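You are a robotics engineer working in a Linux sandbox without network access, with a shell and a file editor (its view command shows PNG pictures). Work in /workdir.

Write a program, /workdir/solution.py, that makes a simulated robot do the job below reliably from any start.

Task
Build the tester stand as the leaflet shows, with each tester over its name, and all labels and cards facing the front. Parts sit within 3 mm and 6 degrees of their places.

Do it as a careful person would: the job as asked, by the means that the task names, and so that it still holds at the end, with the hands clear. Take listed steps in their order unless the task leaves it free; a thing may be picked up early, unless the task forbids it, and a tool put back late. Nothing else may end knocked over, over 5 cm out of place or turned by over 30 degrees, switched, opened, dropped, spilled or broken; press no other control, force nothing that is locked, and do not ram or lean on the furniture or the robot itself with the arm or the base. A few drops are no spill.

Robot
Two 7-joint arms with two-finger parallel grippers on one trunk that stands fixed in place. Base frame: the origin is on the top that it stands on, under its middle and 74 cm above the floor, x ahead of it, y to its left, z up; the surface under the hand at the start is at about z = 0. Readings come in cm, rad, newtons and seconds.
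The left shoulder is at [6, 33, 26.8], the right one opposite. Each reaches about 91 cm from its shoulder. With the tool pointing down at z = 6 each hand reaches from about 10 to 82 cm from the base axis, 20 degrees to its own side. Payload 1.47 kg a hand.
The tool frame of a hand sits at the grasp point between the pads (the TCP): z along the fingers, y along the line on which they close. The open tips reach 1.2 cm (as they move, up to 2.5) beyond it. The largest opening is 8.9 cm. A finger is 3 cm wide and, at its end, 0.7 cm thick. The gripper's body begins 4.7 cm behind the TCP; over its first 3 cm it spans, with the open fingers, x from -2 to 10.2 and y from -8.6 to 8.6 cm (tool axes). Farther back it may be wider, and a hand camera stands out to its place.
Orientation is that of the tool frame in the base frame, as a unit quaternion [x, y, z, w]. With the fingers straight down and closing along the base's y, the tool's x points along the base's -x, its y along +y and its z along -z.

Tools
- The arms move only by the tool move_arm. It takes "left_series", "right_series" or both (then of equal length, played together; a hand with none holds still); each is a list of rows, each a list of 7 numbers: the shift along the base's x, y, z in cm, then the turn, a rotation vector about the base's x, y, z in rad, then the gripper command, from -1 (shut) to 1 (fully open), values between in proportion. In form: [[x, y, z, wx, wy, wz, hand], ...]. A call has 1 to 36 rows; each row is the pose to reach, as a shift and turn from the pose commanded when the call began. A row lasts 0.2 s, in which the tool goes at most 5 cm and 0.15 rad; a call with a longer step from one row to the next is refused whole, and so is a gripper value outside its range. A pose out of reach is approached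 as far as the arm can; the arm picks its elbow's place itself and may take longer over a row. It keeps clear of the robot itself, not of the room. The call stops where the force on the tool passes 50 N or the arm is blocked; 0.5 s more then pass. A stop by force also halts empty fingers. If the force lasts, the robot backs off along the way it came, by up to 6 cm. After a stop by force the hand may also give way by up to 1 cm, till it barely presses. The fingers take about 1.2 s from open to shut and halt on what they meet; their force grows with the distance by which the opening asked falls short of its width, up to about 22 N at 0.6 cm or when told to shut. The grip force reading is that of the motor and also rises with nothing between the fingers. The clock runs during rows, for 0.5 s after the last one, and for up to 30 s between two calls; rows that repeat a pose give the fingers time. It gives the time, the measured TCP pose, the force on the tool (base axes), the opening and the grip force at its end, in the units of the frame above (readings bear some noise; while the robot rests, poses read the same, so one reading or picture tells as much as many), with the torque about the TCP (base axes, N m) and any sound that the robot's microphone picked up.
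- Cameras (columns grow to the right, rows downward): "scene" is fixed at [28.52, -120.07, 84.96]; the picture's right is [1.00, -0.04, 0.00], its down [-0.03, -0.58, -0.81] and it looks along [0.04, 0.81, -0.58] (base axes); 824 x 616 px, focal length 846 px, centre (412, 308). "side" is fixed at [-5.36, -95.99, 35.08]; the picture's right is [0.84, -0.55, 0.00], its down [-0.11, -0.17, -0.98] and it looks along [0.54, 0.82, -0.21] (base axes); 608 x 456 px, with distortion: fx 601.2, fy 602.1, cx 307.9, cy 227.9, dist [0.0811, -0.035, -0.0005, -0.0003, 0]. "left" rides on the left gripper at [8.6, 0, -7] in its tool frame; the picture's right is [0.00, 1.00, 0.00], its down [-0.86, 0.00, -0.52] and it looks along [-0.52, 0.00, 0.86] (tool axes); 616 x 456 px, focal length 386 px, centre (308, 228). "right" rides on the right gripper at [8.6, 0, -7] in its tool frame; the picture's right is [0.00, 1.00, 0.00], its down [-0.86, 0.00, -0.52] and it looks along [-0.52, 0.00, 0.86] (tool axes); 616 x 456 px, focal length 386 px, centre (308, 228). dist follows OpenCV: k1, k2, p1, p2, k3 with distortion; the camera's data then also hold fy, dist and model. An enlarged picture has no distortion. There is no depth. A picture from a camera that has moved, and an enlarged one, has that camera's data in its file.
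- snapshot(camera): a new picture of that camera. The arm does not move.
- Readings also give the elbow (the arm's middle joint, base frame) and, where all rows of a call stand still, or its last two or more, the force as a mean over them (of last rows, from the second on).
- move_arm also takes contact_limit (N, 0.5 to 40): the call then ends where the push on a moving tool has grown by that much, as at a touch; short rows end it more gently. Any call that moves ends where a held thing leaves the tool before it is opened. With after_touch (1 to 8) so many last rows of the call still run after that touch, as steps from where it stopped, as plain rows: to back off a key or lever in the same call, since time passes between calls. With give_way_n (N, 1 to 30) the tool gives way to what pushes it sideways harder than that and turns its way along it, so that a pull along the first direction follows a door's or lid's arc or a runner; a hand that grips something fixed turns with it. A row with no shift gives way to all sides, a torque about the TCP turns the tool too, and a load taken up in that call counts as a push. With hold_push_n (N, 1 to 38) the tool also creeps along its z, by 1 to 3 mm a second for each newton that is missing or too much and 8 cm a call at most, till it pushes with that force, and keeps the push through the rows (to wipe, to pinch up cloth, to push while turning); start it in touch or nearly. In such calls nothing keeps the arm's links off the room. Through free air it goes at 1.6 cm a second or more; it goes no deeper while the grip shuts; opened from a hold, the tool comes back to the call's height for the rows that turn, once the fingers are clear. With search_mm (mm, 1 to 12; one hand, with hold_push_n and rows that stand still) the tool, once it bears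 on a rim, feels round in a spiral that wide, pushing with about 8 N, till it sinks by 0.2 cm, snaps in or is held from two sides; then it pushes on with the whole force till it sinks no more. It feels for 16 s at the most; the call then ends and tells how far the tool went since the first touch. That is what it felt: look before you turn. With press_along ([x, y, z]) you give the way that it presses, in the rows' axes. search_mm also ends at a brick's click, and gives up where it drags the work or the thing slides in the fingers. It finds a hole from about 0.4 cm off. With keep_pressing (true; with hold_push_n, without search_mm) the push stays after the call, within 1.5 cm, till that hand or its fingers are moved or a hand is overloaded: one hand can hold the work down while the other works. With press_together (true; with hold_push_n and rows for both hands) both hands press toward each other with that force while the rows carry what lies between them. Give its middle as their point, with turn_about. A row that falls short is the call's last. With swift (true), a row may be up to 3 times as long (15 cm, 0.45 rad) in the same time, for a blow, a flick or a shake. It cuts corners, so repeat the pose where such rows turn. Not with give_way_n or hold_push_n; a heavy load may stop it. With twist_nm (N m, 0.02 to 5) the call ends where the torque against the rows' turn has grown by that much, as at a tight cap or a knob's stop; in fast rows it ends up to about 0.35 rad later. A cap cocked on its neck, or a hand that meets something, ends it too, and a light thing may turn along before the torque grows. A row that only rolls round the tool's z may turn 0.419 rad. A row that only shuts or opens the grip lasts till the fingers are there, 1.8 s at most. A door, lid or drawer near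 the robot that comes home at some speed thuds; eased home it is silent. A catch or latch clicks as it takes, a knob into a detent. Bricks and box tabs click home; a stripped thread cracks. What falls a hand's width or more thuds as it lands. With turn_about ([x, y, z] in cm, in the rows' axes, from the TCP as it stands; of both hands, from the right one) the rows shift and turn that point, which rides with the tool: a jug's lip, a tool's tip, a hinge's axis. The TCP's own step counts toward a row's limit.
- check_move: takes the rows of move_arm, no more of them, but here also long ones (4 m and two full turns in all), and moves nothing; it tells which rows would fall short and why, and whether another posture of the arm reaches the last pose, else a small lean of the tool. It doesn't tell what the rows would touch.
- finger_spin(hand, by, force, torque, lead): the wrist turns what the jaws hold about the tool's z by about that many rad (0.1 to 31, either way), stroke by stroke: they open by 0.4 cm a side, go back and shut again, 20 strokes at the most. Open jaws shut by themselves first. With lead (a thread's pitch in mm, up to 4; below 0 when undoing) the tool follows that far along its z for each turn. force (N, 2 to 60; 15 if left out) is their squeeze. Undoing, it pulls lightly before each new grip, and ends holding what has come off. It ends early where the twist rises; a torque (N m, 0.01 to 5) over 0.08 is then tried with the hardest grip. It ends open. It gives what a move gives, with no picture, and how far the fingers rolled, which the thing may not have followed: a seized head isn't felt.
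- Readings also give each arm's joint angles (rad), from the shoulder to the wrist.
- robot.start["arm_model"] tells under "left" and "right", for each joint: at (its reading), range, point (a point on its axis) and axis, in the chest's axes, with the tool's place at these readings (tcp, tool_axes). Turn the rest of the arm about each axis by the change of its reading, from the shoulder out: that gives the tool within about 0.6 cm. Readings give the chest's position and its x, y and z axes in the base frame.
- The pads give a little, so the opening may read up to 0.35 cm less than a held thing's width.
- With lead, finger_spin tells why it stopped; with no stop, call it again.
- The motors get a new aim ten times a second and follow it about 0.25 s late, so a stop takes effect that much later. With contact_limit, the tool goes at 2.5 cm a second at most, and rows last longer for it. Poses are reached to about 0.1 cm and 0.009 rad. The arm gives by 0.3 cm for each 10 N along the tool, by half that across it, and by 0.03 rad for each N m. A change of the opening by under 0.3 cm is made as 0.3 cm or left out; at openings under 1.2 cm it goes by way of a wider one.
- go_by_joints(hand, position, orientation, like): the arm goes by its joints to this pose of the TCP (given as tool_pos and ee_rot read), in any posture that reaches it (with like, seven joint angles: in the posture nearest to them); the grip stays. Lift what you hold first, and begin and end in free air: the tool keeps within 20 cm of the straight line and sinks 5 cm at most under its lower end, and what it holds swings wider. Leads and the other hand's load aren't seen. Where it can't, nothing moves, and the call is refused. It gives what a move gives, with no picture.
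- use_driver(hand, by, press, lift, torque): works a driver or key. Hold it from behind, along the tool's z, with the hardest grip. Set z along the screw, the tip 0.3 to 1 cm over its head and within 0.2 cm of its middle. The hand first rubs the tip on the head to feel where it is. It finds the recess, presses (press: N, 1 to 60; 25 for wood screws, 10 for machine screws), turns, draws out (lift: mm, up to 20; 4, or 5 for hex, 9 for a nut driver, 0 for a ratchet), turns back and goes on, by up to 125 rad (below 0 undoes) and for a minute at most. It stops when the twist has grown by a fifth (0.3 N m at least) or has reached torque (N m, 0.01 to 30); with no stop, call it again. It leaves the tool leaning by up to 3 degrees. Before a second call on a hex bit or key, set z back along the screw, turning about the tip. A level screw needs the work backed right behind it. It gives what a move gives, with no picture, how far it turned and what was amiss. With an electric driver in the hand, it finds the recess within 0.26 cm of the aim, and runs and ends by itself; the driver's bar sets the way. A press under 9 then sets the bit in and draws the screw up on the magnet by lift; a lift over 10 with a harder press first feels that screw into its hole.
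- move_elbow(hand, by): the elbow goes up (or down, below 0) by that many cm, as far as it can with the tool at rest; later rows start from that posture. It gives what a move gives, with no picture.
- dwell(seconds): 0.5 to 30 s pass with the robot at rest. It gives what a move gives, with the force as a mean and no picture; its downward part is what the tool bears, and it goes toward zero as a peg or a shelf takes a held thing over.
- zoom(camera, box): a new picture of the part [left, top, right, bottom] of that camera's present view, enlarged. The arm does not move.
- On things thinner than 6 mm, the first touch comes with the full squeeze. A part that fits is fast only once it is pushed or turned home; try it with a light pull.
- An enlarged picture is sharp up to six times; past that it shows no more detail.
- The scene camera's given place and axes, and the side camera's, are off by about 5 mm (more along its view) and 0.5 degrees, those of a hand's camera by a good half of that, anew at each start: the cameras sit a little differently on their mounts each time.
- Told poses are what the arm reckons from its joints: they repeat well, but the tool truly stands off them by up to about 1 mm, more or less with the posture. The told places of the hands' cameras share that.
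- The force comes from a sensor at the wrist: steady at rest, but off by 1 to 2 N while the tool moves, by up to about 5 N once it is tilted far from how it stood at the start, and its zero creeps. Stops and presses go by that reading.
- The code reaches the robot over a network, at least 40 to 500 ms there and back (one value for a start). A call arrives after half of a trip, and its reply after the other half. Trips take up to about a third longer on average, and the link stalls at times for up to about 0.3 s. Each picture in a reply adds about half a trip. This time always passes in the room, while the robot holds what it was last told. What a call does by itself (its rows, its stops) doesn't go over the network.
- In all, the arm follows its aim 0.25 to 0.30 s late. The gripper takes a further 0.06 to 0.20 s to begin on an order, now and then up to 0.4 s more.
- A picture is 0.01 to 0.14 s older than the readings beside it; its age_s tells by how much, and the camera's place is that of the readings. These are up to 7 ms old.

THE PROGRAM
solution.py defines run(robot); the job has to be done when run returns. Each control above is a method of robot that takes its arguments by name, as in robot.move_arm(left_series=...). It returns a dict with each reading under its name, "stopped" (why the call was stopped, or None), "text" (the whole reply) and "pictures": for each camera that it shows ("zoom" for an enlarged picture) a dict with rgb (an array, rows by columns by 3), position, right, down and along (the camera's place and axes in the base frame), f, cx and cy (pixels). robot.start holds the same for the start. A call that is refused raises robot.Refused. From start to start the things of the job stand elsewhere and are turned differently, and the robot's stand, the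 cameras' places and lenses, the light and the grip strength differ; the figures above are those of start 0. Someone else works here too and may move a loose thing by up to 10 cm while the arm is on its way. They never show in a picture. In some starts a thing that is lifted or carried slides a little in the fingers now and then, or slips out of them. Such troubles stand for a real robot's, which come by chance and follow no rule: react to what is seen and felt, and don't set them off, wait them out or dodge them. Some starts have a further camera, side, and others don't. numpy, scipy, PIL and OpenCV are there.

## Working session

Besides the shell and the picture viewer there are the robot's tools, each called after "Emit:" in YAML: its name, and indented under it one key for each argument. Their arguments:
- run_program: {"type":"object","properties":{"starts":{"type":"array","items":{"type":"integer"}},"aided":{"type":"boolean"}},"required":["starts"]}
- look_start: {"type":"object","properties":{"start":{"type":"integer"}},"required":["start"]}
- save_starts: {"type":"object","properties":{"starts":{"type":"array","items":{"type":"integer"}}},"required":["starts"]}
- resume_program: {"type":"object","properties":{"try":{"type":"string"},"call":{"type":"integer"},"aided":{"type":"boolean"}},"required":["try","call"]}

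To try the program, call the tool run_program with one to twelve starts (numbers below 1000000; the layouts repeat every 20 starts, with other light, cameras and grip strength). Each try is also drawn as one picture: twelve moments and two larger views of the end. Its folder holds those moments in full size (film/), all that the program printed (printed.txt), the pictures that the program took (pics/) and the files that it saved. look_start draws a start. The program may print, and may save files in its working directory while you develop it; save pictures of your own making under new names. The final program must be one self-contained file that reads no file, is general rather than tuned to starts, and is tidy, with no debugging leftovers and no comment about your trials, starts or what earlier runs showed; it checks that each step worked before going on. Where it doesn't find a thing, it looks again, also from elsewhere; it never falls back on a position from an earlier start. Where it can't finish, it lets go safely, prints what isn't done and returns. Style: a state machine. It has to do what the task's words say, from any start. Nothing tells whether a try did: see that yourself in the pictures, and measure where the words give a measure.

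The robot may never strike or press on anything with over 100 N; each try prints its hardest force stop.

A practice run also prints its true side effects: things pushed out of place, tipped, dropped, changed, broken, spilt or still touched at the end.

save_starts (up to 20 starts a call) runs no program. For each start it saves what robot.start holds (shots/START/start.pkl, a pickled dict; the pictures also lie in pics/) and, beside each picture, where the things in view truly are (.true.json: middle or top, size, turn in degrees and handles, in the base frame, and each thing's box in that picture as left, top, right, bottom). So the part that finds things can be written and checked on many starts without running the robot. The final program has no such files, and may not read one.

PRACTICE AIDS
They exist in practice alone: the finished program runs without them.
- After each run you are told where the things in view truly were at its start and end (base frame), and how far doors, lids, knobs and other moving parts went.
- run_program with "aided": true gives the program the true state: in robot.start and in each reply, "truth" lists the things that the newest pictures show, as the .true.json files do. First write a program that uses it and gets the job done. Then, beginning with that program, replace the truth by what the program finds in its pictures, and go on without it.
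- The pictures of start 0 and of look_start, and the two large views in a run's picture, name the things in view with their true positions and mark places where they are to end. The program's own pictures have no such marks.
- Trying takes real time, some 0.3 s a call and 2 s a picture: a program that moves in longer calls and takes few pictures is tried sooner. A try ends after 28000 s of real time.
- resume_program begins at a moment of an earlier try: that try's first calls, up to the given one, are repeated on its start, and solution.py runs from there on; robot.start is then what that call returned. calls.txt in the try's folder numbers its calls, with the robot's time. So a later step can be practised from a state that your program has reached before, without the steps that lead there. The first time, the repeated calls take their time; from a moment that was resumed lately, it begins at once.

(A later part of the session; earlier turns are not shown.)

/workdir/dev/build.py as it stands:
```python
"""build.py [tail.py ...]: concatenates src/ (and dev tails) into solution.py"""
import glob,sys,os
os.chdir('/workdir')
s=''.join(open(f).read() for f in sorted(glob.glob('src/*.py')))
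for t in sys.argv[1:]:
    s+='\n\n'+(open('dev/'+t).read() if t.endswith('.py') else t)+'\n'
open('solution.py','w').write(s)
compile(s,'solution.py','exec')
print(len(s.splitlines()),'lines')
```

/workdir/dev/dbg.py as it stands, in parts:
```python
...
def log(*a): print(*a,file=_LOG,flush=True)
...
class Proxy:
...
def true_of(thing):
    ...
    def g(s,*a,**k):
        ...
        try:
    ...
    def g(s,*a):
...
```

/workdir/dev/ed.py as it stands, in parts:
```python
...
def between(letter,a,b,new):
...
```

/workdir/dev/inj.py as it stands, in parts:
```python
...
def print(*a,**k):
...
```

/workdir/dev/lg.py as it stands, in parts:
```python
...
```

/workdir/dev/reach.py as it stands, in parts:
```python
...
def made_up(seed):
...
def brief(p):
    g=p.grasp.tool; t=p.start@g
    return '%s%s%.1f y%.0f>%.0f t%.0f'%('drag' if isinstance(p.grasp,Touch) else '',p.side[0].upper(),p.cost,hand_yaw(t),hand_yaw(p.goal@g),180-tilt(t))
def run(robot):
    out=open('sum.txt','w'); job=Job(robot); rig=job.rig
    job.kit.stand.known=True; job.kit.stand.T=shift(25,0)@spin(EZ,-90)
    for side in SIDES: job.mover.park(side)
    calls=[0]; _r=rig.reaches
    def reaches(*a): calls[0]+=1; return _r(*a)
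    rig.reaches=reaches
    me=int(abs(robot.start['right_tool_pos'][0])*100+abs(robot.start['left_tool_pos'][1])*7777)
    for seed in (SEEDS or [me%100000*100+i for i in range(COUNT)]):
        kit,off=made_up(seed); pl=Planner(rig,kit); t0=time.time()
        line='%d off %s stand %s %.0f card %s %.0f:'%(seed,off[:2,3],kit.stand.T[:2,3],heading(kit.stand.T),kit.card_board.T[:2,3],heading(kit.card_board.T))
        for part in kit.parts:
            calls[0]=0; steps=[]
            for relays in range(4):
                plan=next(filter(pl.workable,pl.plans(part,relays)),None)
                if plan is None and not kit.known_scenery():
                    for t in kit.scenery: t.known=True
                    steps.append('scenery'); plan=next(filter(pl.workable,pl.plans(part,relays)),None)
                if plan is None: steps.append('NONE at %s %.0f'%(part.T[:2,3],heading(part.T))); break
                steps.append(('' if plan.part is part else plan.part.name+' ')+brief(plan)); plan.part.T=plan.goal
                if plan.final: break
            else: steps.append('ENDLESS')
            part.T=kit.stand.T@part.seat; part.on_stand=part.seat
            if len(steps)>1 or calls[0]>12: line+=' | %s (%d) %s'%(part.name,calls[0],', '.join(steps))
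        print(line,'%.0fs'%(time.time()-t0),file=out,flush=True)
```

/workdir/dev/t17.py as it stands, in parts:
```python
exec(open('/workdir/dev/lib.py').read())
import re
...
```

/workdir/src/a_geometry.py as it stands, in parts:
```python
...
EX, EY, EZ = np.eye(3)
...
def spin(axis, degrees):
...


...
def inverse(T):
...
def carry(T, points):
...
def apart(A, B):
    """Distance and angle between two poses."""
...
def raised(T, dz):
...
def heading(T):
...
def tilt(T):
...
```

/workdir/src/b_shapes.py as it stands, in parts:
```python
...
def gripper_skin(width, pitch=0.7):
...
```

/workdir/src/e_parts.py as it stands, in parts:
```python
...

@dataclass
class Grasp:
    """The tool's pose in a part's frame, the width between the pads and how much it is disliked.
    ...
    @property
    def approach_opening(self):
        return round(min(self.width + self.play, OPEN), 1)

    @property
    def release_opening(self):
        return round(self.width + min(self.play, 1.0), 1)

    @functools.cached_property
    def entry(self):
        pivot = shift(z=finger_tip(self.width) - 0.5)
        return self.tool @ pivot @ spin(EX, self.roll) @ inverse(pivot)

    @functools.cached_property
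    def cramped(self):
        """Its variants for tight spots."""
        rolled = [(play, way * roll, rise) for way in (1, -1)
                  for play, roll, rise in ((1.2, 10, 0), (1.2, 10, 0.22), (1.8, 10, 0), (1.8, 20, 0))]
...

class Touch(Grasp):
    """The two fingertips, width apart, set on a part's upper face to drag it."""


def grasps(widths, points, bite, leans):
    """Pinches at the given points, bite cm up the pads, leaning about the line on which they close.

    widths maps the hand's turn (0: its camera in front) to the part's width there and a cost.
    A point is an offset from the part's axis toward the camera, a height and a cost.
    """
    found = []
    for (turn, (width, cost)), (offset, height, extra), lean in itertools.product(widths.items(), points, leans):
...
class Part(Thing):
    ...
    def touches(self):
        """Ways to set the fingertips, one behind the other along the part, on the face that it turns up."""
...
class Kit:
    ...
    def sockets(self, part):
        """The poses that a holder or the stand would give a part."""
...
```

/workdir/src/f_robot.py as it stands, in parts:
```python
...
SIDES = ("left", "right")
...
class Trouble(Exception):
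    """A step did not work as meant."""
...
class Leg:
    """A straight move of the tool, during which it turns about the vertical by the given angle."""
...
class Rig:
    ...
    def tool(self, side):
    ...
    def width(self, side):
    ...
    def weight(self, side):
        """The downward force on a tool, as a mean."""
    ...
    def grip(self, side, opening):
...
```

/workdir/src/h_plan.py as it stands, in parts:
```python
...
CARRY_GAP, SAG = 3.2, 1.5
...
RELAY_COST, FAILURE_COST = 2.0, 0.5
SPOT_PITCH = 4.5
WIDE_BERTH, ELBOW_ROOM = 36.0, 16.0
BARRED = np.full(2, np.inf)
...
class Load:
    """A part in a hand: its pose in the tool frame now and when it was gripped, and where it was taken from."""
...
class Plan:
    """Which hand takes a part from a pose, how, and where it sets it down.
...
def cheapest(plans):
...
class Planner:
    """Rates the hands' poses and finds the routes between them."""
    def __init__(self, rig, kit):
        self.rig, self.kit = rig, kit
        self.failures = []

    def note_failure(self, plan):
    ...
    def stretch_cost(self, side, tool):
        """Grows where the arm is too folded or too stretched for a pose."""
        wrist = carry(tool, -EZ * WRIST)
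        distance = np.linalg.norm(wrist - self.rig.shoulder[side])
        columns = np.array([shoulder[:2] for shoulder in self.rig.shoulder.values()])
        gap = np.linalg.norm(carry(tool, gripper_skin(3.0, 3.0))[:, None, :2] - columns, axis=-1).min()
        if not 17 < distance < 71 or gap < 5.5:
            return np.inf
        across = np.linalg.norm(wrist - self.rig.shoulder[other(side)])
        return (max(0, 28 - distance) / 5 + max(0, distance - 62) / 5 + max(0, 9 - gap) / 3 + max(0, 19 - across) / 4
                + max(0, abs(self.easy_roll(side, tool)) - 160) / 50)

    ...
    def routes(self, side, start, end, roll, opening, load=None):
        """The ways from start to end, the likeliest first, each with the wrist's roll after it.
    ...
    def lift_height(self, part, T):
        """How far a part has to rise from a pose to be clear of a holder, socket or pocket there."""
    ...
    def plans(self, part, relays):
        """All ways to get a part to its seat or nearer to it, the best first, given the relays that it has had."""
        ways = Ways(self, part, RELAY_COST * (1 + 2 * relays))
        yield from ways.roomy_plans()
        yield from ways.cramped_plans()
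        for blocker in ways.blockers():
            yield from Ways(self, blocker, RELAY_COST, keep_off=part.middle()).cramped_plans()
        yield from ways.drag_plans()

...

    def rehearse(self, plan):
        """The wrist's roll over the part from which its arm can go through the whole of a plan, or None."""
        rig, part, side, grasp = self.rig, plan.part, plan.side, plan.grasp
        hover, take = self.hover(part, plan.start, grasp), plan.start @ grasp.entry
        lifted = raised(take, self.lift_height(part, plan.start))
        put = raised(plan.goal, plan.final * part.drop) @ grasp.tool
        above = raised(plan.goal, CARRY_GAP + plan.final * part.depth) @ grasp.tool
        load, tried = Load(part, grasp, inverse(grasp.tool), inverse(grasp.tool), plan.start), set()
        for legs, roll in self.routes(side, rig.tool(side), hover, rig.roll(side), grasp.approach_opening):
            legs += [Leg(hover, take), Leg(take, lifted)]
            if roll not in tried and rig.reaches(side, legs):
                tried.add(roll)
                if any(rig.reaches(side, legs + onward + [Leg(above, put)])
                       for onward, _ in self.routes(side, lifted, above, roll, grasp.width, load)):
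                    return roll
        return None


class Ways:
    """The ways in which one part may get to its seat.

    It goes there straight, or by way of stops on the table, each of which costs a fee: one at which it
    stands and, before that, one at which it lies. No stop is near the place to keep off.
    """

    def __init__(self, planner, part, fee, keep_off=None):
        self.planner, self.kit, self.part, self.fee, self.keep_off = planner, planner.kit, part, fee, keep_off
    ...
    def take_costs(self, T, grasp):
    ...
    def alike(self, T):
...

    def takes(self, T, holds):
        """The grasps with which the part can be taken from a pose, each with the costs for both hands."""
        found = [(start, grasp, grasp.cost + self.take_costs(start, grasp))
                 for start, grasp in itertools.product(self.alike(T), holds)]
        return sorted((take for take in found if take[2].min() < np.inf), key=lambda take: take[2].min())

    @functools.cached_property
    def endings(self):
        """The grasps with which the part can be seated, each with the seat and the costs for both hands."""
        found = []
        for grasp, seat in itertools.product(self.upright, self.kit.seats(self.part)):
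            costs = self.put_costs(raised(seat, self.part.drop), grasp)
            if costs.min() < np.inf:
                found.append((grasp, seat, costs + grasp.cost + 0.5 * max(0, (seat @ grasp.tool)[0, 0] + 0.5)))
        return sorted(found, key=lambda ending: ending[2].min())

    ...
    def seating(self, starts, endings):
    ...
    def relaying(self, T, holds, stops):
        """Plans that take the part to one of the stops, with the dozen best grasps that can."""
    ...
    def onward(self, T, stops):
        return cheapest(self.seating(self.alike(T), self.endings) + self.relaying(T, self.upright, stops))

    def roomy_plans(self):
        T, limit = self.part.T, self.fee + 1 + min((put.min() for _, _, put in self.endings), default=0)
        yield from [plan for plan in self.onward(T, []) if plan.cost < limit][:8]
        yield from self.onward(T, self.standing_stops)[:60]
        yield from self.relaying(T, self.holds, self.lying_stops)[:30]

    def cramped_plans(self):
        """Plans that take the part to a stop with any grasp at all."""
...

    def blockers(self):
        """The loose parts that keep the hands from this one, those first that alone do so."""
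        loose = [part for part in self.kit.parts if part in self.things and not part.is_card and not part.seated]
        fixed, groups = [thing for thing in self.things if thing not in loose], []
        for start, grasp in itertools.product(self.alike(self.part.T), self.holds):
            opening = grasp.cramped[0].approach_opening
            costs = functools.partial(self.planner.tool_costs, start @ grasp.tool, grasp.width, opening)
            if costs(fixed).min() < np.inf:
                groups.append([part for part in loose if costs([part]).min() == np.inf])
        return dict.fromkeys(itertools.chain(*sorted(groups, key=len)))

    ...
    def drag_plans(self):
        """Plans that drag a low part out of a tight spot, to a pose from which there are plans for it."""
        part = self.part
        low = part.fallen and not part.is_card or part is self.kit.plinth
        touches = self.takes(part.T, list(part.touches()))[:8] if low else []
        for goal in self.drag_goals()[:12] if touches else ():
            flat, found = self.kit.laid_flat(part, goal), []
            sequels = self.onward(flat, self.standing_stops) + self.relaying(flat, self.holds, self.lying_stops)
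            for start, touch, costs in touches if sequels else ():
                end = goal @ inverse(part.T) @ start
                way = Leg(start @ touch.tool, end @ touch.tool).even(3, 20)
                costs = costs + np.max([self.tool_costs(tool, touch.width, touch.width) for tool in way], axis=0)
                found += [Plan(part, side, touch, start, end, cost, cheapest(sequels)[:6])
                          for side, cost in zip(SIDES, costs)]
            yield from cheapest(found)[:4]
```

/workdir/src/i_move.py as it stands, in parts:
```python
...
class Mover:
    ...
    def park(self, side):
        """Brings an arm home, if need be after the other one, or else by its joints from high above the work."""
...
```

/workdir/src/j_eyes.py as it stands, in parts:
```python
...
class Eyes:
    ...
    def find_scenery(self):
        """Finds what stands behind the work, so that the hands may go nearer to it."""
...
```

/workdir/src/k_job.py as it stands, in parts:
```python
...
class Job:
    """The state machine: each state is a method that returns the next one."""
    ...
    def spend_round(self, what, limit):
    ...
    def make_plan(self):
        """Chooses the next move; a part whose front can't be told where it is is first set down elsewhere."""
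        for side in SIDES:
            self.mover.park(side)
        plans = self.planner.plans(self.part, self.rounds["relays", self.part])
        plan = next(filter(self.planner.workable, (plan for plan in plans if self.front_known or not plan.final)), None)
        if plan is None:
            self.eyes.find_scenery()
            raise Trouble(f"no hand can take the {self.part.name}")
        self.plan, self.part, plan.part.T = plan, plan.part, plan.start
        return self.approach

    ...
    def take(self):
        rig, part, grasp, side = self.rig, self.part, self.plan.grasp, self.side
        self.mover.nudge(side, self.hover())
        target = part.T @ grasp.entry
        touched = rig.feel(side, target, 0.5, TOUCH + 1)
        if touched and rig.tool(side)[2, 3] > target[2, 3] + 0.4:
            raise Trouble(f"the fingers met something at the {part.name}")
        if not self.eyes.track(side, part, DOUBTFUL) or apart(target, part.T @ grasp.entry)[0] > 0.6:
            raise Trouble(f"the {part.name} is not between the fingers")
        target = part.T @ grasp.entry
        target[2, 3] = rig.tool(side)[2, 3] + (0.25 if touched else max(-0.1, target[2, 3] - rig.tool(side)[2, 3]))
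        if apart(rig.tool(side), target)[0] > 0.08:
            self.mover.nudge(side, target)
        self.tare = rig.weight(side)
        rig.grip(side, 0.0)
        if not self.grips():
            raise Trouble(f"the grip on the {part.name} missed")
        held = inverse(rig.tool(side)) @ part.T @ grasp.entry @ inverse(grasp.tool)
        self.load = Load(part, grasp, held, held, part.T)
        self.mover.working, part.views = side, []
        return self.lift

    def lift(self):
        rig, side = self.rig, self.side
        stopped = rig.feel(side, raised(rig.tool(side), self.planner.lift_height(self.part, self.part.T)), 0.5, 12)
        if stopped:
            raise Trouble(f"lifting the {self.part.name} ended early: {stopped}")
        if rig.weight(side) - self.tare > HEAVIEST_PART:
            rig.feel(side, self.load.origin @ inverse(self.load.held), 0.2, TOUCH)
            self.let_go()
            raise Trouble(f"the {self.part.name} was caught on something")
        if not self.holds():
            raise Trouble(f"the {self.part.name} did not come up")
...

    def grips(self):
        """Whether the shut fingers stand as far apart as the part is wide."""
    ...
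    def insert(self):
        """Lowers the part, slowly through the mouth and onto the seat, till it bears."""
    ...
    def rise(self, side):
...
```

```bash
cd /workdir && cp -r src old/src_049 && python3 - <<'E'
import sys; sys.path.insert(0,'/workdir/dev'); from ed import *
sub('e','''class Touch(Grasp):
    """The two fingertips, width apart, set on a part's upper face to drag it."""
''','''class Touch(Grasp):
    """The two fingertips, width apart, set on a part's upper face to drag it."""


class Twist(Grasp):
    """A pinch that is rolled about the axis of a standing part, to turn it on the spot."""

    @property
    def entry(self):
        return spin(EZ, self.roll) @ self.tool
''')
sub('h','''        self.failures = []
''','''        self.failures, self.rehearsals = [], {}
''')
sub('h','''        gap = np.linalg.norm(carry(tool, gripper_skin(3.0, 3.0))[:, None, :2] - columns, axis=-1).min()
        if not 17 < distance < 71 or gap < 5.5:
''','''        gap, core_gap = (np.linalg.norm(carry(tool, points)[:, None, :2] - columns, axis=-1).min()
                         for points in (gripper_skin(3.0, 3.0), [-6 * EZ]))
        if not 17 < distance < 71 or gap < 5.5 or core_gap < 12.5:
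''')
sub('h','''        ways = Ways(self, part, RELAY_COST * (1 + 2 * relays))
        yield from ways.roomy_plans()
        yield from ways.cramped_plans()
''','''        ways, self.rehearsals = Ways(self, part, RELAY_COST * (1 + 2 * relays)), {}
        yield from ways.roomy_plans()
        yield from ways.cramped_plans()
        yield from ways.twist_plans()
''')
between('h','    def rehearse(self, plan):','class Ways:','''    def approaches(self, side, part, start, grasp):
        """The ways on which an arm gets from where it is to a grip and up again, by the wrist's roll there."""
        rig, take = self.rig, start @ grasp.entry
        key = side, take.tobytes(), grasp.approach_opening
        if key not in self.rehearsals:
            hover, lifted = self.hover(part, start, grasp), raised(take, self.lift_height(part, start))
            found = self.rehearsals[key] = {}
            for legs, roll in self.routes(side, rig.tool(side), hover, rig.roll(side), grasp.approach_opening):
                legs += [Leg(hover, take), Leg(take, lifted)]
                if roll not in found and rig.reaches(side, legs):
                    found[roll] = legs
        return self.rehearsals[key]

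    def rehearse(self, plan):
        """The wrist's roll over the part from which its arm can go through the whole of a plan, or None."""
        part, side, grasp = plan.part, plan.side, plan.grasp
        put = raised(plan.goal, plan.final * part.drop) @ grasp.tool
        above = raised(plan.goal, CARRY_GAP + plan.final * part.depth) @ grasp.tool
        load = Load(part, grasp, inverse(grasp.tool), inverse(grasp.tool), plan.start)
        for roll, legs in self.approaches(side, part, plan.start, grasp).items():
            if any(self.rig.reaches(side, legs + onward + [Leg(above, put)])
                   for onward, _ in self.routes(side, legs[-1].end, above, roll, grasp.width, load)):
                return roll
        return None


''')
between('h','    def takes(self, T, holds):','    @functools.cached_property\n    def endings','''    def takes(self, T, holds):
        """The grasps with which the part can be taken from a pose, the best first, with the costs for both hands.

        For the pose that the part has now, the robot is asked whether its arms get there.
        """
        found = [(start, grasp, grasp.cost + self.take_costs(start, grasp))
                 for start, grasp in itertools.product(self.alike(T), holds)]
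        for start, grasp, costs in sorted(found, key=lambda take: take[2].min())[:MOST_TAKES]:
            for i, side in enumerate(SIDES if T is self.part.T else ()):
                if costs[i] < np.inf and not self.planner.approaches(side, self.part, start, grasp):
                    costs[i] = np.inf
            if costs.min() < np.inf:
                yield start, grasp, costs

''')
sub('h','SPOT_PITCH = 4.5\n','SPOT_PITCH, MOST_TAKES = 4.5, 60\nTWISTS = (-20, 20, -35, 35)\n')
sub('h','''        return cheapest(self.seating(self.alike(T), self.endings) + self.relaying(T, self.upright, stops))
''','''        return cheapest(self.seating(self.alike(T), self.endings)[:40] + self.relaying(T, self.upright, stops)[:40])
''')
sub('h','''        yield from self.onward(T, self.standing_stops)[:60]
''','''        yield from self.onward(T, self.standing_stops)
''')
sub('h','''    def blockers(self):
''','''    def twist_plans(self):
        """Plans that turn a part that stands free, so that a hand can get at it."""
        part = self.part
        if part.fallen or part.is_card or any(apart(T, part.T)[0] < 1 for T in self.kit.sockets(part)):
            return
        twists = {Twist(grasp.tool, grasp.width, grasp.cost + abs(turn) / 10, grasp.play + abs(turn) / 13, turn): grasp
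                  for grasp, turn in itertools.product(self.upright, TWISTS)}
        for start, twist, costs in itertools.islice(self.takes(part.T, twists), 12):
            goal = start @ spin(EZ, twist.roll)
            sequels = self.relaying(goal, [twists[twist]], self.standing_stops)[:6]
            yield from cheapest(Plan(part, side, twist, start, goal, cost, sequels)
                                for side, cost in zip(SIDES, costs) if sequels)

    def blockers(self):
''')
sub('h','''        touches = self.takes(part.T, list(part.touches()))[:8] if low else []
''','''        touches = list(itertools.islice(self.takes(part.T, part.touches()), 8 * low))
''')
sub('e','''@dataclass
class Grasp:''','''@dataclass(eq=False)
class Grasp:''')
sub('k','''        self.tare = rig.weight(side)
        rig.grip(side, 0.0)
        if not self.grips():
''','''        self.tare = rig.weight(side)
        rig.grip(side, 0.0)
        if isinstance(grasp, Twist):
            return self.leave_turned
        if not self.grips():
''')
sub('k','''    def lift(self):
''','''    def leave_turned(self):
        self.rig.grip(self.side, self.plan.grasp.approach_opening)
        self.rise(self.side)
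        self.part.T, self.part.views = self.plan.goal, []
        return self.choose

    def lift(self):
''')
sub('k','''            self.eyes.find_scenery()
            raise Trouble(f"no hand can take the {self.part.name}")
''','''            self.eyes.find_scenery()
            print(f"No hand can take the {self.part.name}.")
            return self.choose if self.spend_round(("no plan", self.part), 3) else self.finish
''')
E
grep -n "def carry" -A6 src/a_geometry.py; cat dev/inj.py | head -60
```

```text
49:def carry(T, points):
50-    return np.asarray(points, float) @ T[:3, :3].T + T[:3, 3]
51-
52-
53-def step_between(A, B):
54-    """Shift and rotation vector (rad), in base axes, that lead from pose A to pose B."""
55-    return np.r_[B[:3, 3] - A[:3, 3], Rotation.from_matrix(B[:3, :3] @ A[:3, :3].T).as_rotvec()]
# injection harness: DROPS = {part name: count}; PHASES = weights for lift, carry, align
import random
RNG=random.Random(); ARMED=[None]; LEFT=dict(DROPS); SKIPPED=set(); SUM=open('sum.txt','w')
def note(*a): print('#%d'%PX.n,*a,file=SUM,flush=True); log('  ***',*a)
def truth_line(part):
    t=true_of(part); return t and '%s yaw %s tilt %s'%(t['centre'],t.get('yaw'),t.get('tilt'))
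def slip(rig,side):
    rig.grip(side,rig.width(side)+1.0); rig.play(side,[rig.tool(side)]*2); rig.grip(side,0.0)
def fire(job,phase):
    if ARMED[0]==phase:
        ARMED[0]=None; LEFT[job.part.name]-=1; job.rounds.clear(); note('DROP',job.part.name,phase); return True
_take=Job.take
def take(s):
    r=_take(s)
    ARMED[0]=RNG.choices(('lift','carry','align'),PHASES)[0] if LEFT.get(s.part.name,0)>0 and s.plan.final else None
    return r
Job.take=take
_holds=Job.holds
def holds(s):
    if fire(s,'lift'): slip(s.rig,s.side)
    return _holds(s)
Job.holds=holds
_follow=Rig.follow
def follow(rig,side,legs,*a,**k):
    if JOB.load and side==JOB.side and fire(JOB,'carry'):
        poses=[T for leg in legs for T in leg.eased(*GENTLE)]; n=RNG.randrange(1,min(len(poses),RNG.choice((18,18,99)))); first=max(0,n-8)
        if first: rig.play(side,poses[:first])
        rows=rig.rows(side,rig.tool(side),poses[first:n+3])
        for row in rows[n-first:]: row[6]=2*min(OPEN,rig.width(side)+1.5)/OPEN-1
        rig.reply=rig.robot.move_arm(**{side+'_series':rows}); rig.grip(side,0.0)
        return 'injected: the held thing left the tool'
    return _follow(rig,side,legs,*a,**k)
Rig.follow=follow
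_measure=Eyes.measure_load
def measure_load(s,side,load,*a):
    if ARMED[0]=='align' and RNG.random()<.7 and fire(JOB,'align'): slip(s.rig,side); raise Trouble('injected: left the tool')
    return _measure(s,side,load,*a)
Eyes.measure_load=measure_load
_plan=Job.make_plan
def make_plan(s):
    r=_plan(s); p=s.plan
    note('plan',s.part.name,truth_line(s.part),type(p.grasp).__name__,p.grasp.play,p.grasp.roll,p.side,'final' if p.final else 'to '+show(p.goal)); return r
Job.make_plan=make_plan
_recover=Job.recover
def recover(s):
    if time.time()-T0>CAP: note('CAP'); return None
    s.rounds['recover']=0; return _recover(s)
Job.recover=recover
_print=print
def print(*a,**k):
    if 'file' not in k: _print('#%d'%PX.n,*[str(x)[:130] for x in a],file=SUM,flush=True)
    _print(*a,**k)
_choose=Job.choose
def choose(s):
    part=next((p for p in s.kit.parts if not p.seated),None)
    if time.time()-T0>CAP or s.rounds['noplan',part]>=2 or s.rounds[part]>7:
        note('GIVE UP',part and part.name,part and truth_line(part)); return None
    return _choose(s)
Job.choose=choose
_mp=Job.make_plan
```

```bash
cd /workdir && python3 - <<'E'
s=open('dev/reach.py').read()
s=s.replace("'drag' if isinstance(p.grasp,Touch) else ''","'drag' if isinstance(p.grasp,Touch) else 'twist%d '%p.grasp.roll if isinstance(p.grasp,Twist) else ''")
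s=s.replace("(SEEDS or [","(SEEDS and SEEDS[0 if abs(robot.start['right_tool_pos'][0]-42.91)<.02 else 1] or [")
s=s.replace("for side in SIDES: job.mover.park(side)","for side in SIDES: job.mover.park(side); rig.grip(side,5.4)")
s=s.replace("        for part in kit.parts:\n            calls[0]=0; steps=[]\n            for relays in range(4):","        for part in kit.parts:\n            calls[0]=0; steps=[]\n            for relays in range(5 if ONLY is None or kit.parts.index(part) in ONLY else 0):")
s=s.replace("else: steps.append('ENDLESS')","else: steps+=['ENDLESS']*bool(steps)")
s=s.replace("        kit,off=made_up(seed);","        if time.time()-T0>CAP: break\n        kit,off=made_up(seed);").replace("    calls=[0];","    T0=time.time(); calls=[0];")
open('dev/reach.py','w').write(s)
E
python3 dev/build.py "SEEDS=[[9988410,9988404,6628503],[9988401,9988405,6628511]]; CAP=900; ONLY=None; OFFSETS=[(-5,10),(-5,-10),(-5,5),(-5,-5),(-5,0),(0,10),(0,-10),(5,10),(5,-10),(0,5),(0,-5),(0,0),(5,0)]" reach.py
```

```text
2706 lines
```

Emit:
run_program:
  starts: [0,1]
  aided: true

```text
start 0: the program ran to its end; ended at 385 s after 1279 calls; force stops 0; side effects: none; picture: runs/050_start0/film.png
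truly, at the start (base frame, cm): tester stand middle [27.4, -1.3, 1.2], turned -88.0 degrees; plinth middle [25.0, -17.7, 2.2], turned -179.0 degrees; night lotion tester middle [36.3, -28.3, 5.9], turned -90.0 degrees; hand lotion tester middle [26.7, -28.3, 5.4], turned -90.0 degrees; foot talc tester middle [36.3, -19.0, 4.8], turned -90.0 degrees; grooved post middle [31.0, 35.4, 5.8], turned -93.0 degrees; grooved post middle [30.3, 22.4, 5.8], turned -93.0 degrees; header card middle [37.3, 28.5, 9.3], turned -93.0 degrees; price ticket middle [25.4, 29.2, 2.7], turned -93.0 degrees; tester board middle [31.5, -23.5, 0.3], turned -90.0 degrees; tester stand leaflet middle [60.8, -35.9, 13.3], turned -92.0 degrees; baby t-shirt middle [54.1, 3.0, 3.8], its own corners (two of the hem, then the upper outer ends) [[49.3, -0.6, 0.6], [52.6, 0.8, 0.6], [62.3, -2.1, 1.1], [50.5, 12.2, 0.5]], the middle of its top edge [62.2, 7.5, 1.1], 24% lying open; card board middle [31.2, 28.9, 1.9], turned -93.0 degrees; linen basket middle [53.5, 4.0, 3.5], turned -90.0 degrees
truly, at the end (base frame, cm): tester stand middle [27.4, -1.3, 1.2], turned -88.0 degrees; plinth middle [25.0, -17.7, 2.2], turned -179.0 degrees; night lotion tester middle [36.3, -28.3, 5.9], turned -90.0 degrees; hand lotion tester middle [26.7, -28.3, 5.4], turned -90.0 degrees; foot talc tester middle [36.3, -19.0, 4.8], turned -90.0 degrees; grooved post middle [31.0, 35.4, 5.8], turned -93.0 degrees; grooved post middle [30.3, 22.4, 5.8], turned -93.0 degrees; header card middle [37.3, 28.5, 9.3], turned -93.0 degrees; price ticket middle [25.4, 29.2, 2.7], turned -93.0 degrees; pump head middle [31.0, -72.0, 18.9], turned -90.0 degrees; screw collar middle [31.0, -70.0, 13.5], turned -90.0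 degrees; lotion pump middle [31.0, -70.0, 12.0], turned -90.0 degrees; bulk lotion bottle middle [31.0, -70.0, 6.9], turned -90.0 degrees; tester stand leaflet middle [60.8, -35.9, 13.3], turned -92.0 degrees; card board middle [31.2, 28.9, 1.9], turned -93.0 degrees

start 1: the program ran to its end; ended at 522 s after 831 calls; force stops 0; side effects: none; picture: runs/050_start1/film.png
truly, at the start (base frame, cm): tester stand middle [22.7, -5.2, 1.2], turned -97.0 degrees; plinth middle [18.9, -27.2, 2.2], turned 5.0 degrees; night lotion tester middle [31.3, -33.3, 5.9], turned -90.0 degrees; hand lotion tester middle [22.5, -35.3, 5.4], turned 165.0 degrees; foot talc tester middle [33.3, -26.7, 4.8], turned 39.0 degrees; grooved post middle [25.0, 28.4, 5.8], turned -86.0 degrees; grooved post middle [25.9, 15.4, 5.8], turned -86.0 degrees; header card middle [32.1, 22.3, 9.3], turned -86.0 degrees; price ticket middle [20.1, 21.5, 2.7], turned -86.0 degrees; tester stand leaflet middle [51.7, -41.4, 13.3], turned -92.0 degrees; baby t-shirt middle [49.1, -2.0, 3.8], its own corners (two of the hem, then the upper outer ends) [[44.3, -5.6, 0.6], [47.6, -4.2, 0.6], [57.3, -7.1, 1.1], [45.5, 7.2, 0.5]], the middle of its top edge [57.2, 2.5, 1.1], 24% lying open; linen basket middle [48.5, -1.0, 3.5], turned -90.0 degrees; tester board middle [26.5, -28.5, 0.3], turned -90.0 degrees; card board middle [25.9, 21.9, 1.9], turned -86.0 degrees
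truly, at the end (base frame, cm): tester stand middle [22.7, -5.2, 1.2], turned -97.0 degrees; plinth middle [18.9, -27.2, 2.2], turned 5.0 degrees; night lotion tester middle [31.3, -33.3, 5.9], turned -90.0 degrees; hand lotion tester middle [22.5, -35.3, 5.4], turned 165.0 degrees; foot talc tester middle [33.3, -26.7, 4.8], turned 39.0 degrees; grooved post middle [25.0, 28.4, 5.8], turned -86.0 degrees; grooved post middle [25.9, 15.4, 5.8], turned -86.0 degrees; header card middle [32.1, 22.3, 9.3], turned -86.0 degrees; price ticket middle [20.1, 21.5, 2.7], turned -86.0 degrees; pump head middle [26.0, -77.0, 18.9], turned -90.0 degrees; tester stand leaflet middle [51.7, -41.4, 13.3], turned -92.0 degrees; screw collar middle [26.0, -75.0, 13.5], turned -90.0 degrees; lotion pump middle [26.0, -75.0, 12.0], turned -90.0 degrees; bulk lotion bottle middle [26.0, -75.0, 6.9], turned -90.0 degrees; tester board middle [26.5, -28.5, 0.3], turned -90.0 degrees
```

```bash
cd /workdir; cat runs/050_start*/sum.txt | cut -c1-600
```

```text
9988410 off [  0. -10.] stand [ 22.8 -11.1] -99 card [27.1 15.8] -92: | plinth (181) L5.7 y-54>45 t15, L1.3 y135>-9 t7 | hand lotion (20) R3.6 y166>-180 t35, R1.1 y0>-9 t35 173s
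9988404 off [0. 0.] stand [24.2  0.4] -82 card [26.8 28.1] -92: | foot talc (30) L3.1 y180>-45 t0, L1.1 y-45>8 t45 | hand lotion (336) twist-20 L2.8 y-115>-135 t20, L7.5 y-135>180 t20, R1.1 y-90>8 t35 295s
6628503 off [-5.  5.] stand [22.6  5.8] -92 card [21.2 32. ] -86: | hand lotion (238) L4.4 y-130>90 t25, R1.1 y0>-2 t35 | price ticket (420) scenery, NONE at [15.4 31.6] -86 465s
9988401 off [ -5. -10.] stand [20.6 -9.2] -83 card [21.3 18. ] -85: | plinth (614) hand lotion R3.0 y-88>-45 t38, night lotion R4.0 y127>-90 t12, scenery, NONE at [ 16. -34.] -145 542s
9988405 off [ -5. -10.] stand [23.1 -8.3] -83 card [22.2 18.7] -87: | plinth (0) scenery, NONE at [ 14.  -31.4] 133 | night lotion (21) R2.7 y-170>-135 t12, L0.4 y45>7 t15 | foot talc (32) L4.2 y76>-180 t0, L2.1 y0>7 t45 65s
6628511 off [-5. -5.] stand [19.8 -2.3] -91 card [21.  21.6] -85: | left post (50) R3.0 y-85>-90 t15, L0.0 y0>-1 t0 | night lotion (28) L2.6 y90>45 t15, L0.4 y-45>-1 t15 | foot talc (38) L3.1 y101>135 t0, L1.1 y-45>-1 t45 | hand lotion (0) scenery, NONE at [ 12.6 -33.6] 6 107s
```

```bash
cd /workdir && cat > dev/tw.py <<'E'
import random
SUM=open('sum.txt','w'); N=collections.Counter()
def note(*a): print('#%d'%PX.n,*a,file=SUM,flush=True); log('  ***',*a)
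def choose(s):
    s.part=next((p for p in (s.kit.plinth,*s.kit.testers) if N[p]<3),None)
    return s.locate if s.part else None
Job.choose=choose
def plans(s,part,relays):
    global TWISTS
    s.rehearsals={}; TWISTS=(random.choice((20,-20,35,-35)),)
    w=Ways(s,part,2); w.upright=[g for g in w.upright if abs(g.tool[2,0])>.2 and random.random()<.6]
    yield from w.twist_plans()
Planner.plans=plans
_mp=Job.make_plan
def make_plan(s):
    t=true_of(s.part); note(s.part.name,'true',t['centre'],t['yaw'],t.get('tilt'),'believed %.0f'%heading(s.part.T)); N[s.part]+=1
    if N[s.part]>2: return s.choose
    r=_mp(s); p=s.plan
    if p and r==s.approach: note('   twist',p.grasp.roll,'width',p.grasp.width,'open',p.grasp.approach_opening,'tilt %.0f'%(180-tilt(p.start@p.grasp.tool)))
    return r
Job.make_plan=make_plan
_lt=Job.leave_turned
def leave_turned(s):
    note('   shut to %.2f'%s.rig.width(s.side),s.rig.reply[s.side+'_contact_force']); return _lt(s)
Job.leave_turned=leave_turned
E
python3 dev/build.py dbg.py tw.py
```

```text
2782 lines
```

Emit:
run_program:
  starts: [0,12]
  aided: true

```text
start 0: the program ran to its end; ended at 740 s after 422 calls; force stops 0; side effects: none; picture: runs/051_start0/film.png
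truly, at the start (base frame, cm): tester stand middle [27.4, -1.3, 1.2], turned -88.0 degrees; plinth middle [25.0, -17.7, 2.2], turned -179.0 degrees; night lotion tester middle [36.3, -28.3, 5.9], turned -90.0 degrees; hand lotion tester middle [26.7, -28.3, 5.4], turned -90.0 degrees; foot talc tester middle [36.3, -19.0, 4.8], turned -90.0 degrees; grooved post middle [31.0, 35.4, 5.8], turned -93.0 degrees; grooved post middle [30.3, 22.4, 5.8], turned -93.0 degrees; header card middle [37.3, 28.5, 9.3], turned -93.0 degrees; price ticket middle [25.4, 29.2, 2.7], turned -93.0 degrees; tester board middle [31.5, -23.5, 0.3], turned -90.0 degrees; tester stand leaflet middle [60.8, -35.9, 13.3], turned -92.0 degrees; baby t-shirt middle [54.1, 3.0, 3.8], its own corners (two of the hem, then the upper outer ends) [[49.3, -0.6, 0.6], [52.6, 0.8, 0.6], [62.3, -2.1, 1.1], [50.5, 12.2, 0.5]], the middle of its top edge [62.2, 7.5, 1.1], 24% lying open; card board middle [31.2, 28.9, 1.9], turned -93.0 degrees; linen basket middle [53.5, 4.0, 3.5], turned -90.0 degrees
truly, at the end (base frame, cm): tester stand middle [27.4, -1.3, 1.2], turned -88.0 degrees; plinth middle [25.0, -17.7, 2.2], turned -179.0 degrees; night lotion tester middle [36.3, -28.3, 5.9], turned -90.0 degrees; hand lotion tester middle [26.7, -28.3, 5.4], turned -90.0 degrees; foot talc tester middle [36.3, -19.0, 4.8], turned -90.0 degrees; grooved post middle [31.0, 35.4, 5.8], turned -93.0 degrees; grooved post middle [30.3, 22.4, 5.8], turned -93.0 degrees; header card middle [37.3, 28.5, 9.3], turned -93.0 degrees; price ticket middle [25.4, 29.2, 2.7], turned -93.0 degrees; tester board middle [31.5, -23.5, 0.3], turned -90.0 degrees; card board middle [31.2, 28.9, 1.9], turned -93.0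 degrees

start 12: the program ran to its end; ended at 736 s after 409 calls; force stops 0; side effects: none; picture: runs/051_start12/film.png
truly, at the start (base frame, cm): tester stand middle [31.7, -2.9, 1.2], turned -89.0 degrees; plinth middle [29.1, -22.8, 2.2], turned 5.0 degrees; night lotion tester middle [33.9, -30.0, 5.9], turned -22.0 degrees; hand lotion tester middle [25.6, -31.0, 5.4], turned -97.0 degrees; foot talc tester middle [36.2, -22.9, 4.8], turned -97.0 degrees; grooved post middle [31.0, 28.0, 5.8], turned -90.0 degrees; grooved post middle [31.0, 15.0, 5.8], turned -90.0 degrees; header card middle [37.7, 21.5, 9.3], turned -90.0 degrees; price ticket middle [25.7, 21.5, 2.7], turned -90.0 degrees; card board middle [31.5, 21.5, 1.9], turned -90.0 degrees; baby t-shirt middle [54.1, -2.0, 3.8], its own corners (two of the hem, then the upper outer ends) [[49.3, -5.6, 0.6], [52.6, -4.2, 0.6], [62.3, -7.1, 1.1], [50.5, 7.2, 0.5]], the middle of its top edge [62.2, 2.5, 1.1], 24% lying open; linen basket middle [53.5, -1.0, 3.5], turned -90.0 degrees; tester board middle [30.9, -26.8, 0.3], turned -97.0 degrees; tester stand leaflet middle [56.0, -41.1, 13.3], turned -80.0 degrees
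truly, at the end (base frame, cm): tester stand middle [31.7, -2.9, 1.2], turned -89.0 degrees; plinth middle [27.1, -25.0, 2.2], turned 7.0 degrees; night lotion tester middle [33.9, -30.0, 5.9], turned -22.0 degrees; hand lotion tester middle [25.6, -30.9, 5.4], turned -85.0 degrees; foot talc tester middle [36.2, -22.9, 4.8], turned -94.0 degrees; grooved post middle [31.0, 28.0, 5.8], turned -90.0 degrees; grooved post middle [31.0, 15.0, 5.8], turned -90.0 degrees; header card middle [37.7, 21.5, 9.3], turned -90.0 degrees; price ticket middle [25.7, 21.5, 2.7], turned -90.0 degrees; tester board middle [30.9, -26.8, 0.3], turned -97.0 degrees
Trouble: the fingers met something at the plinth.
```

```bash
cd /workdir; cat runs/051_start*/sum.txt | cut -c1-200
```

```text
#99 plinth true [25.0, -17.7, 2.2] -179.0 0 believed 1
#110    twist 35 width 5.8 open 8.9 tilt 15
#120    shut to 7.29 [0.1, -0.9, 0.3]
#139 plinth true [25.0, -17.7, 2.2] -179.0 0 believed 1
#150    twist -35 width 4.4 open 8.9 tilt 15
#161    shut to 6.92 [0.2, -1.2, 0.1]
#180 plinth true [25.0, -17.7, 2.2] -179.0 0 believed 1
#187 night lotion true [36.3, -28.3, 5.9] -90.0 0 believed -89
#199    twist 35 width 2.5 open 7.0 tilt 12
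#210    shut to 3.37 [0.0, 0.5, 0.6]
#229 night lotion true [36.3, -28.3, 5.9] -90.0 0 believed -91
#240    twist 35 width 2.5 open 7.0 tilt 12
#250    shut to 3.37 [0.1, 0.4, 0.7]
#269 night lotion true [36.3, -28.3, 5.9] -90.0 0 believed -91
#275 foot talc true [36.3, -19.0, 4.8] -90.0 0 believed -90
#286    twist 20 width 4.1 open 7.4 tilt 12
#297    shut to 3.96 [0.2, -0.9, 0.6]
#307 foot talc true [36.3, -19.0, 4.8] -90.0 0 believed -90
#318    twist 20 width 2.6 open 5.9 tilt 12
#329    shut to 2.85 [-0.1, 0.5, 0.8]
#337 foot talc true [36.3, -19.0, 4.8] -90.0 0 believed -90
#344 hand lotion true [26.7, -28.3, 5.4] -90.0 0 believed -90
#354    twist 35 width 3.9 open 8.4 tilt 20
#365    shut to 3.44 [0.1, 0.1, 0.9]
#384 hand lotion true [26.7, -28.3, 5.4] -90.0 0 believed -90
#399    twist -20 width 2.1 open 5.4 tilt 12
#410    shut to 2.48 [0.5, -0.8, 0.7]
#422 hand lotion true [26.7, -28.3, 5.4] -90.0 0 believed -90
#99 plinth true [29.1, -22.8, 2.2] 5.0 0 believed 5
#109    twist 35 width 5.8 open 8.9 tilt 15
#119    shut to 7.28 [0.1, -0.2, 0.5]
#137 plinth true [29.1, -22.8, 2.2] 5.0 0 believed 5
#147    twist 20 width 5.8 open 8.9 tilt 15
#171 plinth true [27.1, -25.0, 2.2] 7.0 0 believed 7
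#178 night lotion true [33.9, -30.0, 5.9] -22.0 0 believed -22
#187    twist -20 width 2.5 open 5.8 tilt 15
#197    shut to 2.92 [-0.4, 0.0, 0.9]
#207 night lotion true [33.9, -30.0, 5.9] -22.0 0 believed -22
#216    twist 35 width 4.0 open 8.5 tilt 15
#227    shut to 3.79 [-0.5, -0.7, 0.8]
#248 night lotion true [33.9, -30.0, 5.9] -22.0 0 believed -18
#256 foot talc true [36.2, -22.9, 4.8] -97.0 0 believed -97
#267    twist -20 width 2.6 open 5.9 tilt 15
#278    shut to 2.83 [-0.8, -0.3, 0.9]
#288 foot talc true [36.2, -22.9, 4.8] -97.0 0 believed -97
#298    twist 20 width 2.6 open 5.9 tilt 12
#310    shut to 2.88 [-0.7, -0.4, 0.6]
#320 foot talc true [36.2, -22.9, 4.8] -94.0 0 believed -94
#328 hand lotion true [25.6, -31.0, 5.4] -97.0 0 believed -97
#342    twist 35 width 2.1 open 6.6 tilt 12
#352    shut to 2.92 [0.4, 0.0, 0.1]
#376 hand lotion true [25.6, -31.0, 5.4] -97.0 0 believed -97
#387    twist 20 width 2.1 open 5.4 tilt 15
#398    shut to 2.21 [0.6, 0.0, 0.4]
#409 hand lotion true [25.6, -30.9, 5.4] -85.0 0 believed -85
```

```bash
cd /workdir && python3 dev/lg.py 051_start12 137 171 "ink" | cut -c1-200; awk '$1>=137 && $1<=160' runs/051_start12/arm.txt | cut -c1-120
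```

```text
#137 search plinth -> True [ 29.07 -22.89 0.61] y5.1 t0.0 err [-0.03 -0.09 0.01] dyaw 0.1 sup 0.98 cpu 2
*** plinth true [29.1, -22.8, 2.2] 5.0 0 believed 5
#137 t=234 rt=135 MAKE_PLAN plinth
plan left cost 3.0 w 5.8 yaw 95>115 lean -15 relay [ 29.07 -22.89 0.61] y25.1 t0.0
*** twist 20 width 5.8 open 8.9 tilt 15
#147 t=241 rt=147 APPROACH plinth
#151 track plinth left -> True [ 29.11 -22.79 0.66] y5.0 t0.0 err [0.01 0.01 0.06] dyaw 0.0 sup [1.0]
#152 t=255 rt=150 TAKE plinth
#154 move_arm left [29.0, -22.51, 5.34] F [0.5, 0.3, 1.2] w 8.88 row 19 (left hand): touch
TROUBLE the fingers met something at the plinth
#154 t=261 rt=152 RECOVER plinth
#155 move_arm left [28.96, -22.56, 22.0] F [0.2, -0.2, 0.2] w 8.88
#155 t=269 rt=154 LOCATE plinth
#160 track plinth right -> False [ 29.11 -22.79 0.66] y5.0 t0.0 err [2.01 2.21 0.06] dyaw -2.0 sup [0.12]
#171 search plinth -> True [ 27.08 -25.17 0.62] y7.0 t0.1 err [-0.02 -0.17 0.02] dyaw -0.0 sup 0.97 cpu 2
*** plinth true [27.1, -25.0, 2.2] 7.0 0 believed 7
#171 t=300 rt=167 LOCATE night lotion
139 move_arm right [33.98, -47.95, 40.0] yaw -60 q [  43  -47  -40  113  -29  104 -114] elbow [-5.21, -48.11, 49.9] easy
140 go_by_joints right [33.97, -47.87, 39.97] yaw -60 q [  30  -41  -35  114  -23  100 -122] elbow [-6.1, -43.61, 51.9] 
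148 move_arm left [34.01, 47.84, 40.0] yaw 60 q [  28  -39  -34  114  -21   99 -123] elbow [-6.0, 42.92, 52.2] easy -133
150 move_arm left [28.87, -22.62, 13.99] yaw 115 q [ 48  22  21 109 -15  36  13] elbow [15.1, 20.0, 52.02] easy 18
153 move_arm left [29.08, -22.46, 14.0] yaw 115 q [ 47  22  22 110 -15  35  12] elbow [15.09, 20.2, 52.09] easy 18
154 move_arm left [29.0, -22.51, 5.34] yaw 115 q [ 51  32  17 112 -21  24  17] elbow [17.21, 16.8, 49.21] easy 18
155 move_arm left [28.96, -22.56, 22.0] yaw 115 q [ 45  17  25 104 -10  47   9] elbow [13.49, 22.3, 53.5] easy 17
157 move_arm left [33.96, 47.8, 40.0] yaw 60 q [  29  -40  -35  115  -22   99 -123] elbow [-6.3, 43.32, 51.9] easy -133
159 move_arm right [26.77, -22.84, 35.09] yaw -0 q [  54  -40  -22  127   -5  103 -142] elbow [-1.09, -46.38, 52.4] easy
```

```bash
cd /workdir && grep -l "fingers met\|not between the fingers\|is not where it was" runs/*/printed.txt | while read f; do d=$(dirname $f); inj=$(grep -c "DROPS\|P_SHIFT" $d/solution.py); [ $inj = 0 ] && echo $d $(grep -h "fingers met\|not between the fingers\|is not where it was" $f | sort | uniq -c | tr '\n' ' '); done; sed -n 145,160p runs/051_start12/calls.txt; ls runs/051_start12/film runs | head -30; ls runs | grep "start12$\|start32$\|start112\|start132\|start152"
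```

```text
runs/012_start0 10 Trouble: the plinth is not between the fingers.
runs/012_start3 10 Trouble: the plinth is not between the fingers.
runs/016_start6 2 Trouble: the left post is not between the fingers.
runs/017_start6 1 Trouble: the plinth is not between the fingers.
runs/018_start6 1 The right post is not where it was.
runs/024_start33 1 header card TROUBLE the header card is not between the fingers 1 left post TROUBLE the left post is not between the fingers 1 price ticket TROUBLE the price ticket is not between the fingers 1 right post TROUBLE the right post is not between the fingers
runs/024_start6 1 header card TROUBLE the header card is not between the fingers 1 price ticket TROUBLE the price ticket is not between the fingers
runs/025_start6 1 header card -0.1 -0.0 -0.1 0.4 3.6 TROUBLE the header card is not between the fingers
runs/036_start131 2 The price ticket is not where it was.
runs/051_start12 1 Trouble: the fingers met something at the plinth.
145 248.5 s check_move
146 248.6 s check_move
147 248.7 s check_move
148 249.6 s move_arm
149 249.7 s check_move
150 254.7 s move_arm
151 254.8 s zoom
152 255.0 s snapshot
153 256.7 s move_arm
154 261.2 s move_arm
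155 268.6 s move_arm
156 268.7 s check_move
157 273.8 s move_arm
158 273.8 s check_move
159 277.1 s move_arm
160 277.1 s zoom
runs:
002_start0
003_start0
004_start0
005_start0
006_start0
007_start6
008_start0
009_start0
010_start0
011_start1
011_start10
011_start2
011_start3
011_start4
011_start5
011_start6
011_start7
011_start8
011_start9
012_start0
012_start3
013_start0
013_start3
014_start1
014_start2
014_start4
014_start5
014_start6
014_start7
031_start12
033_start12
036_start132
040_start12
043_start152
045_start12
051_start12
```

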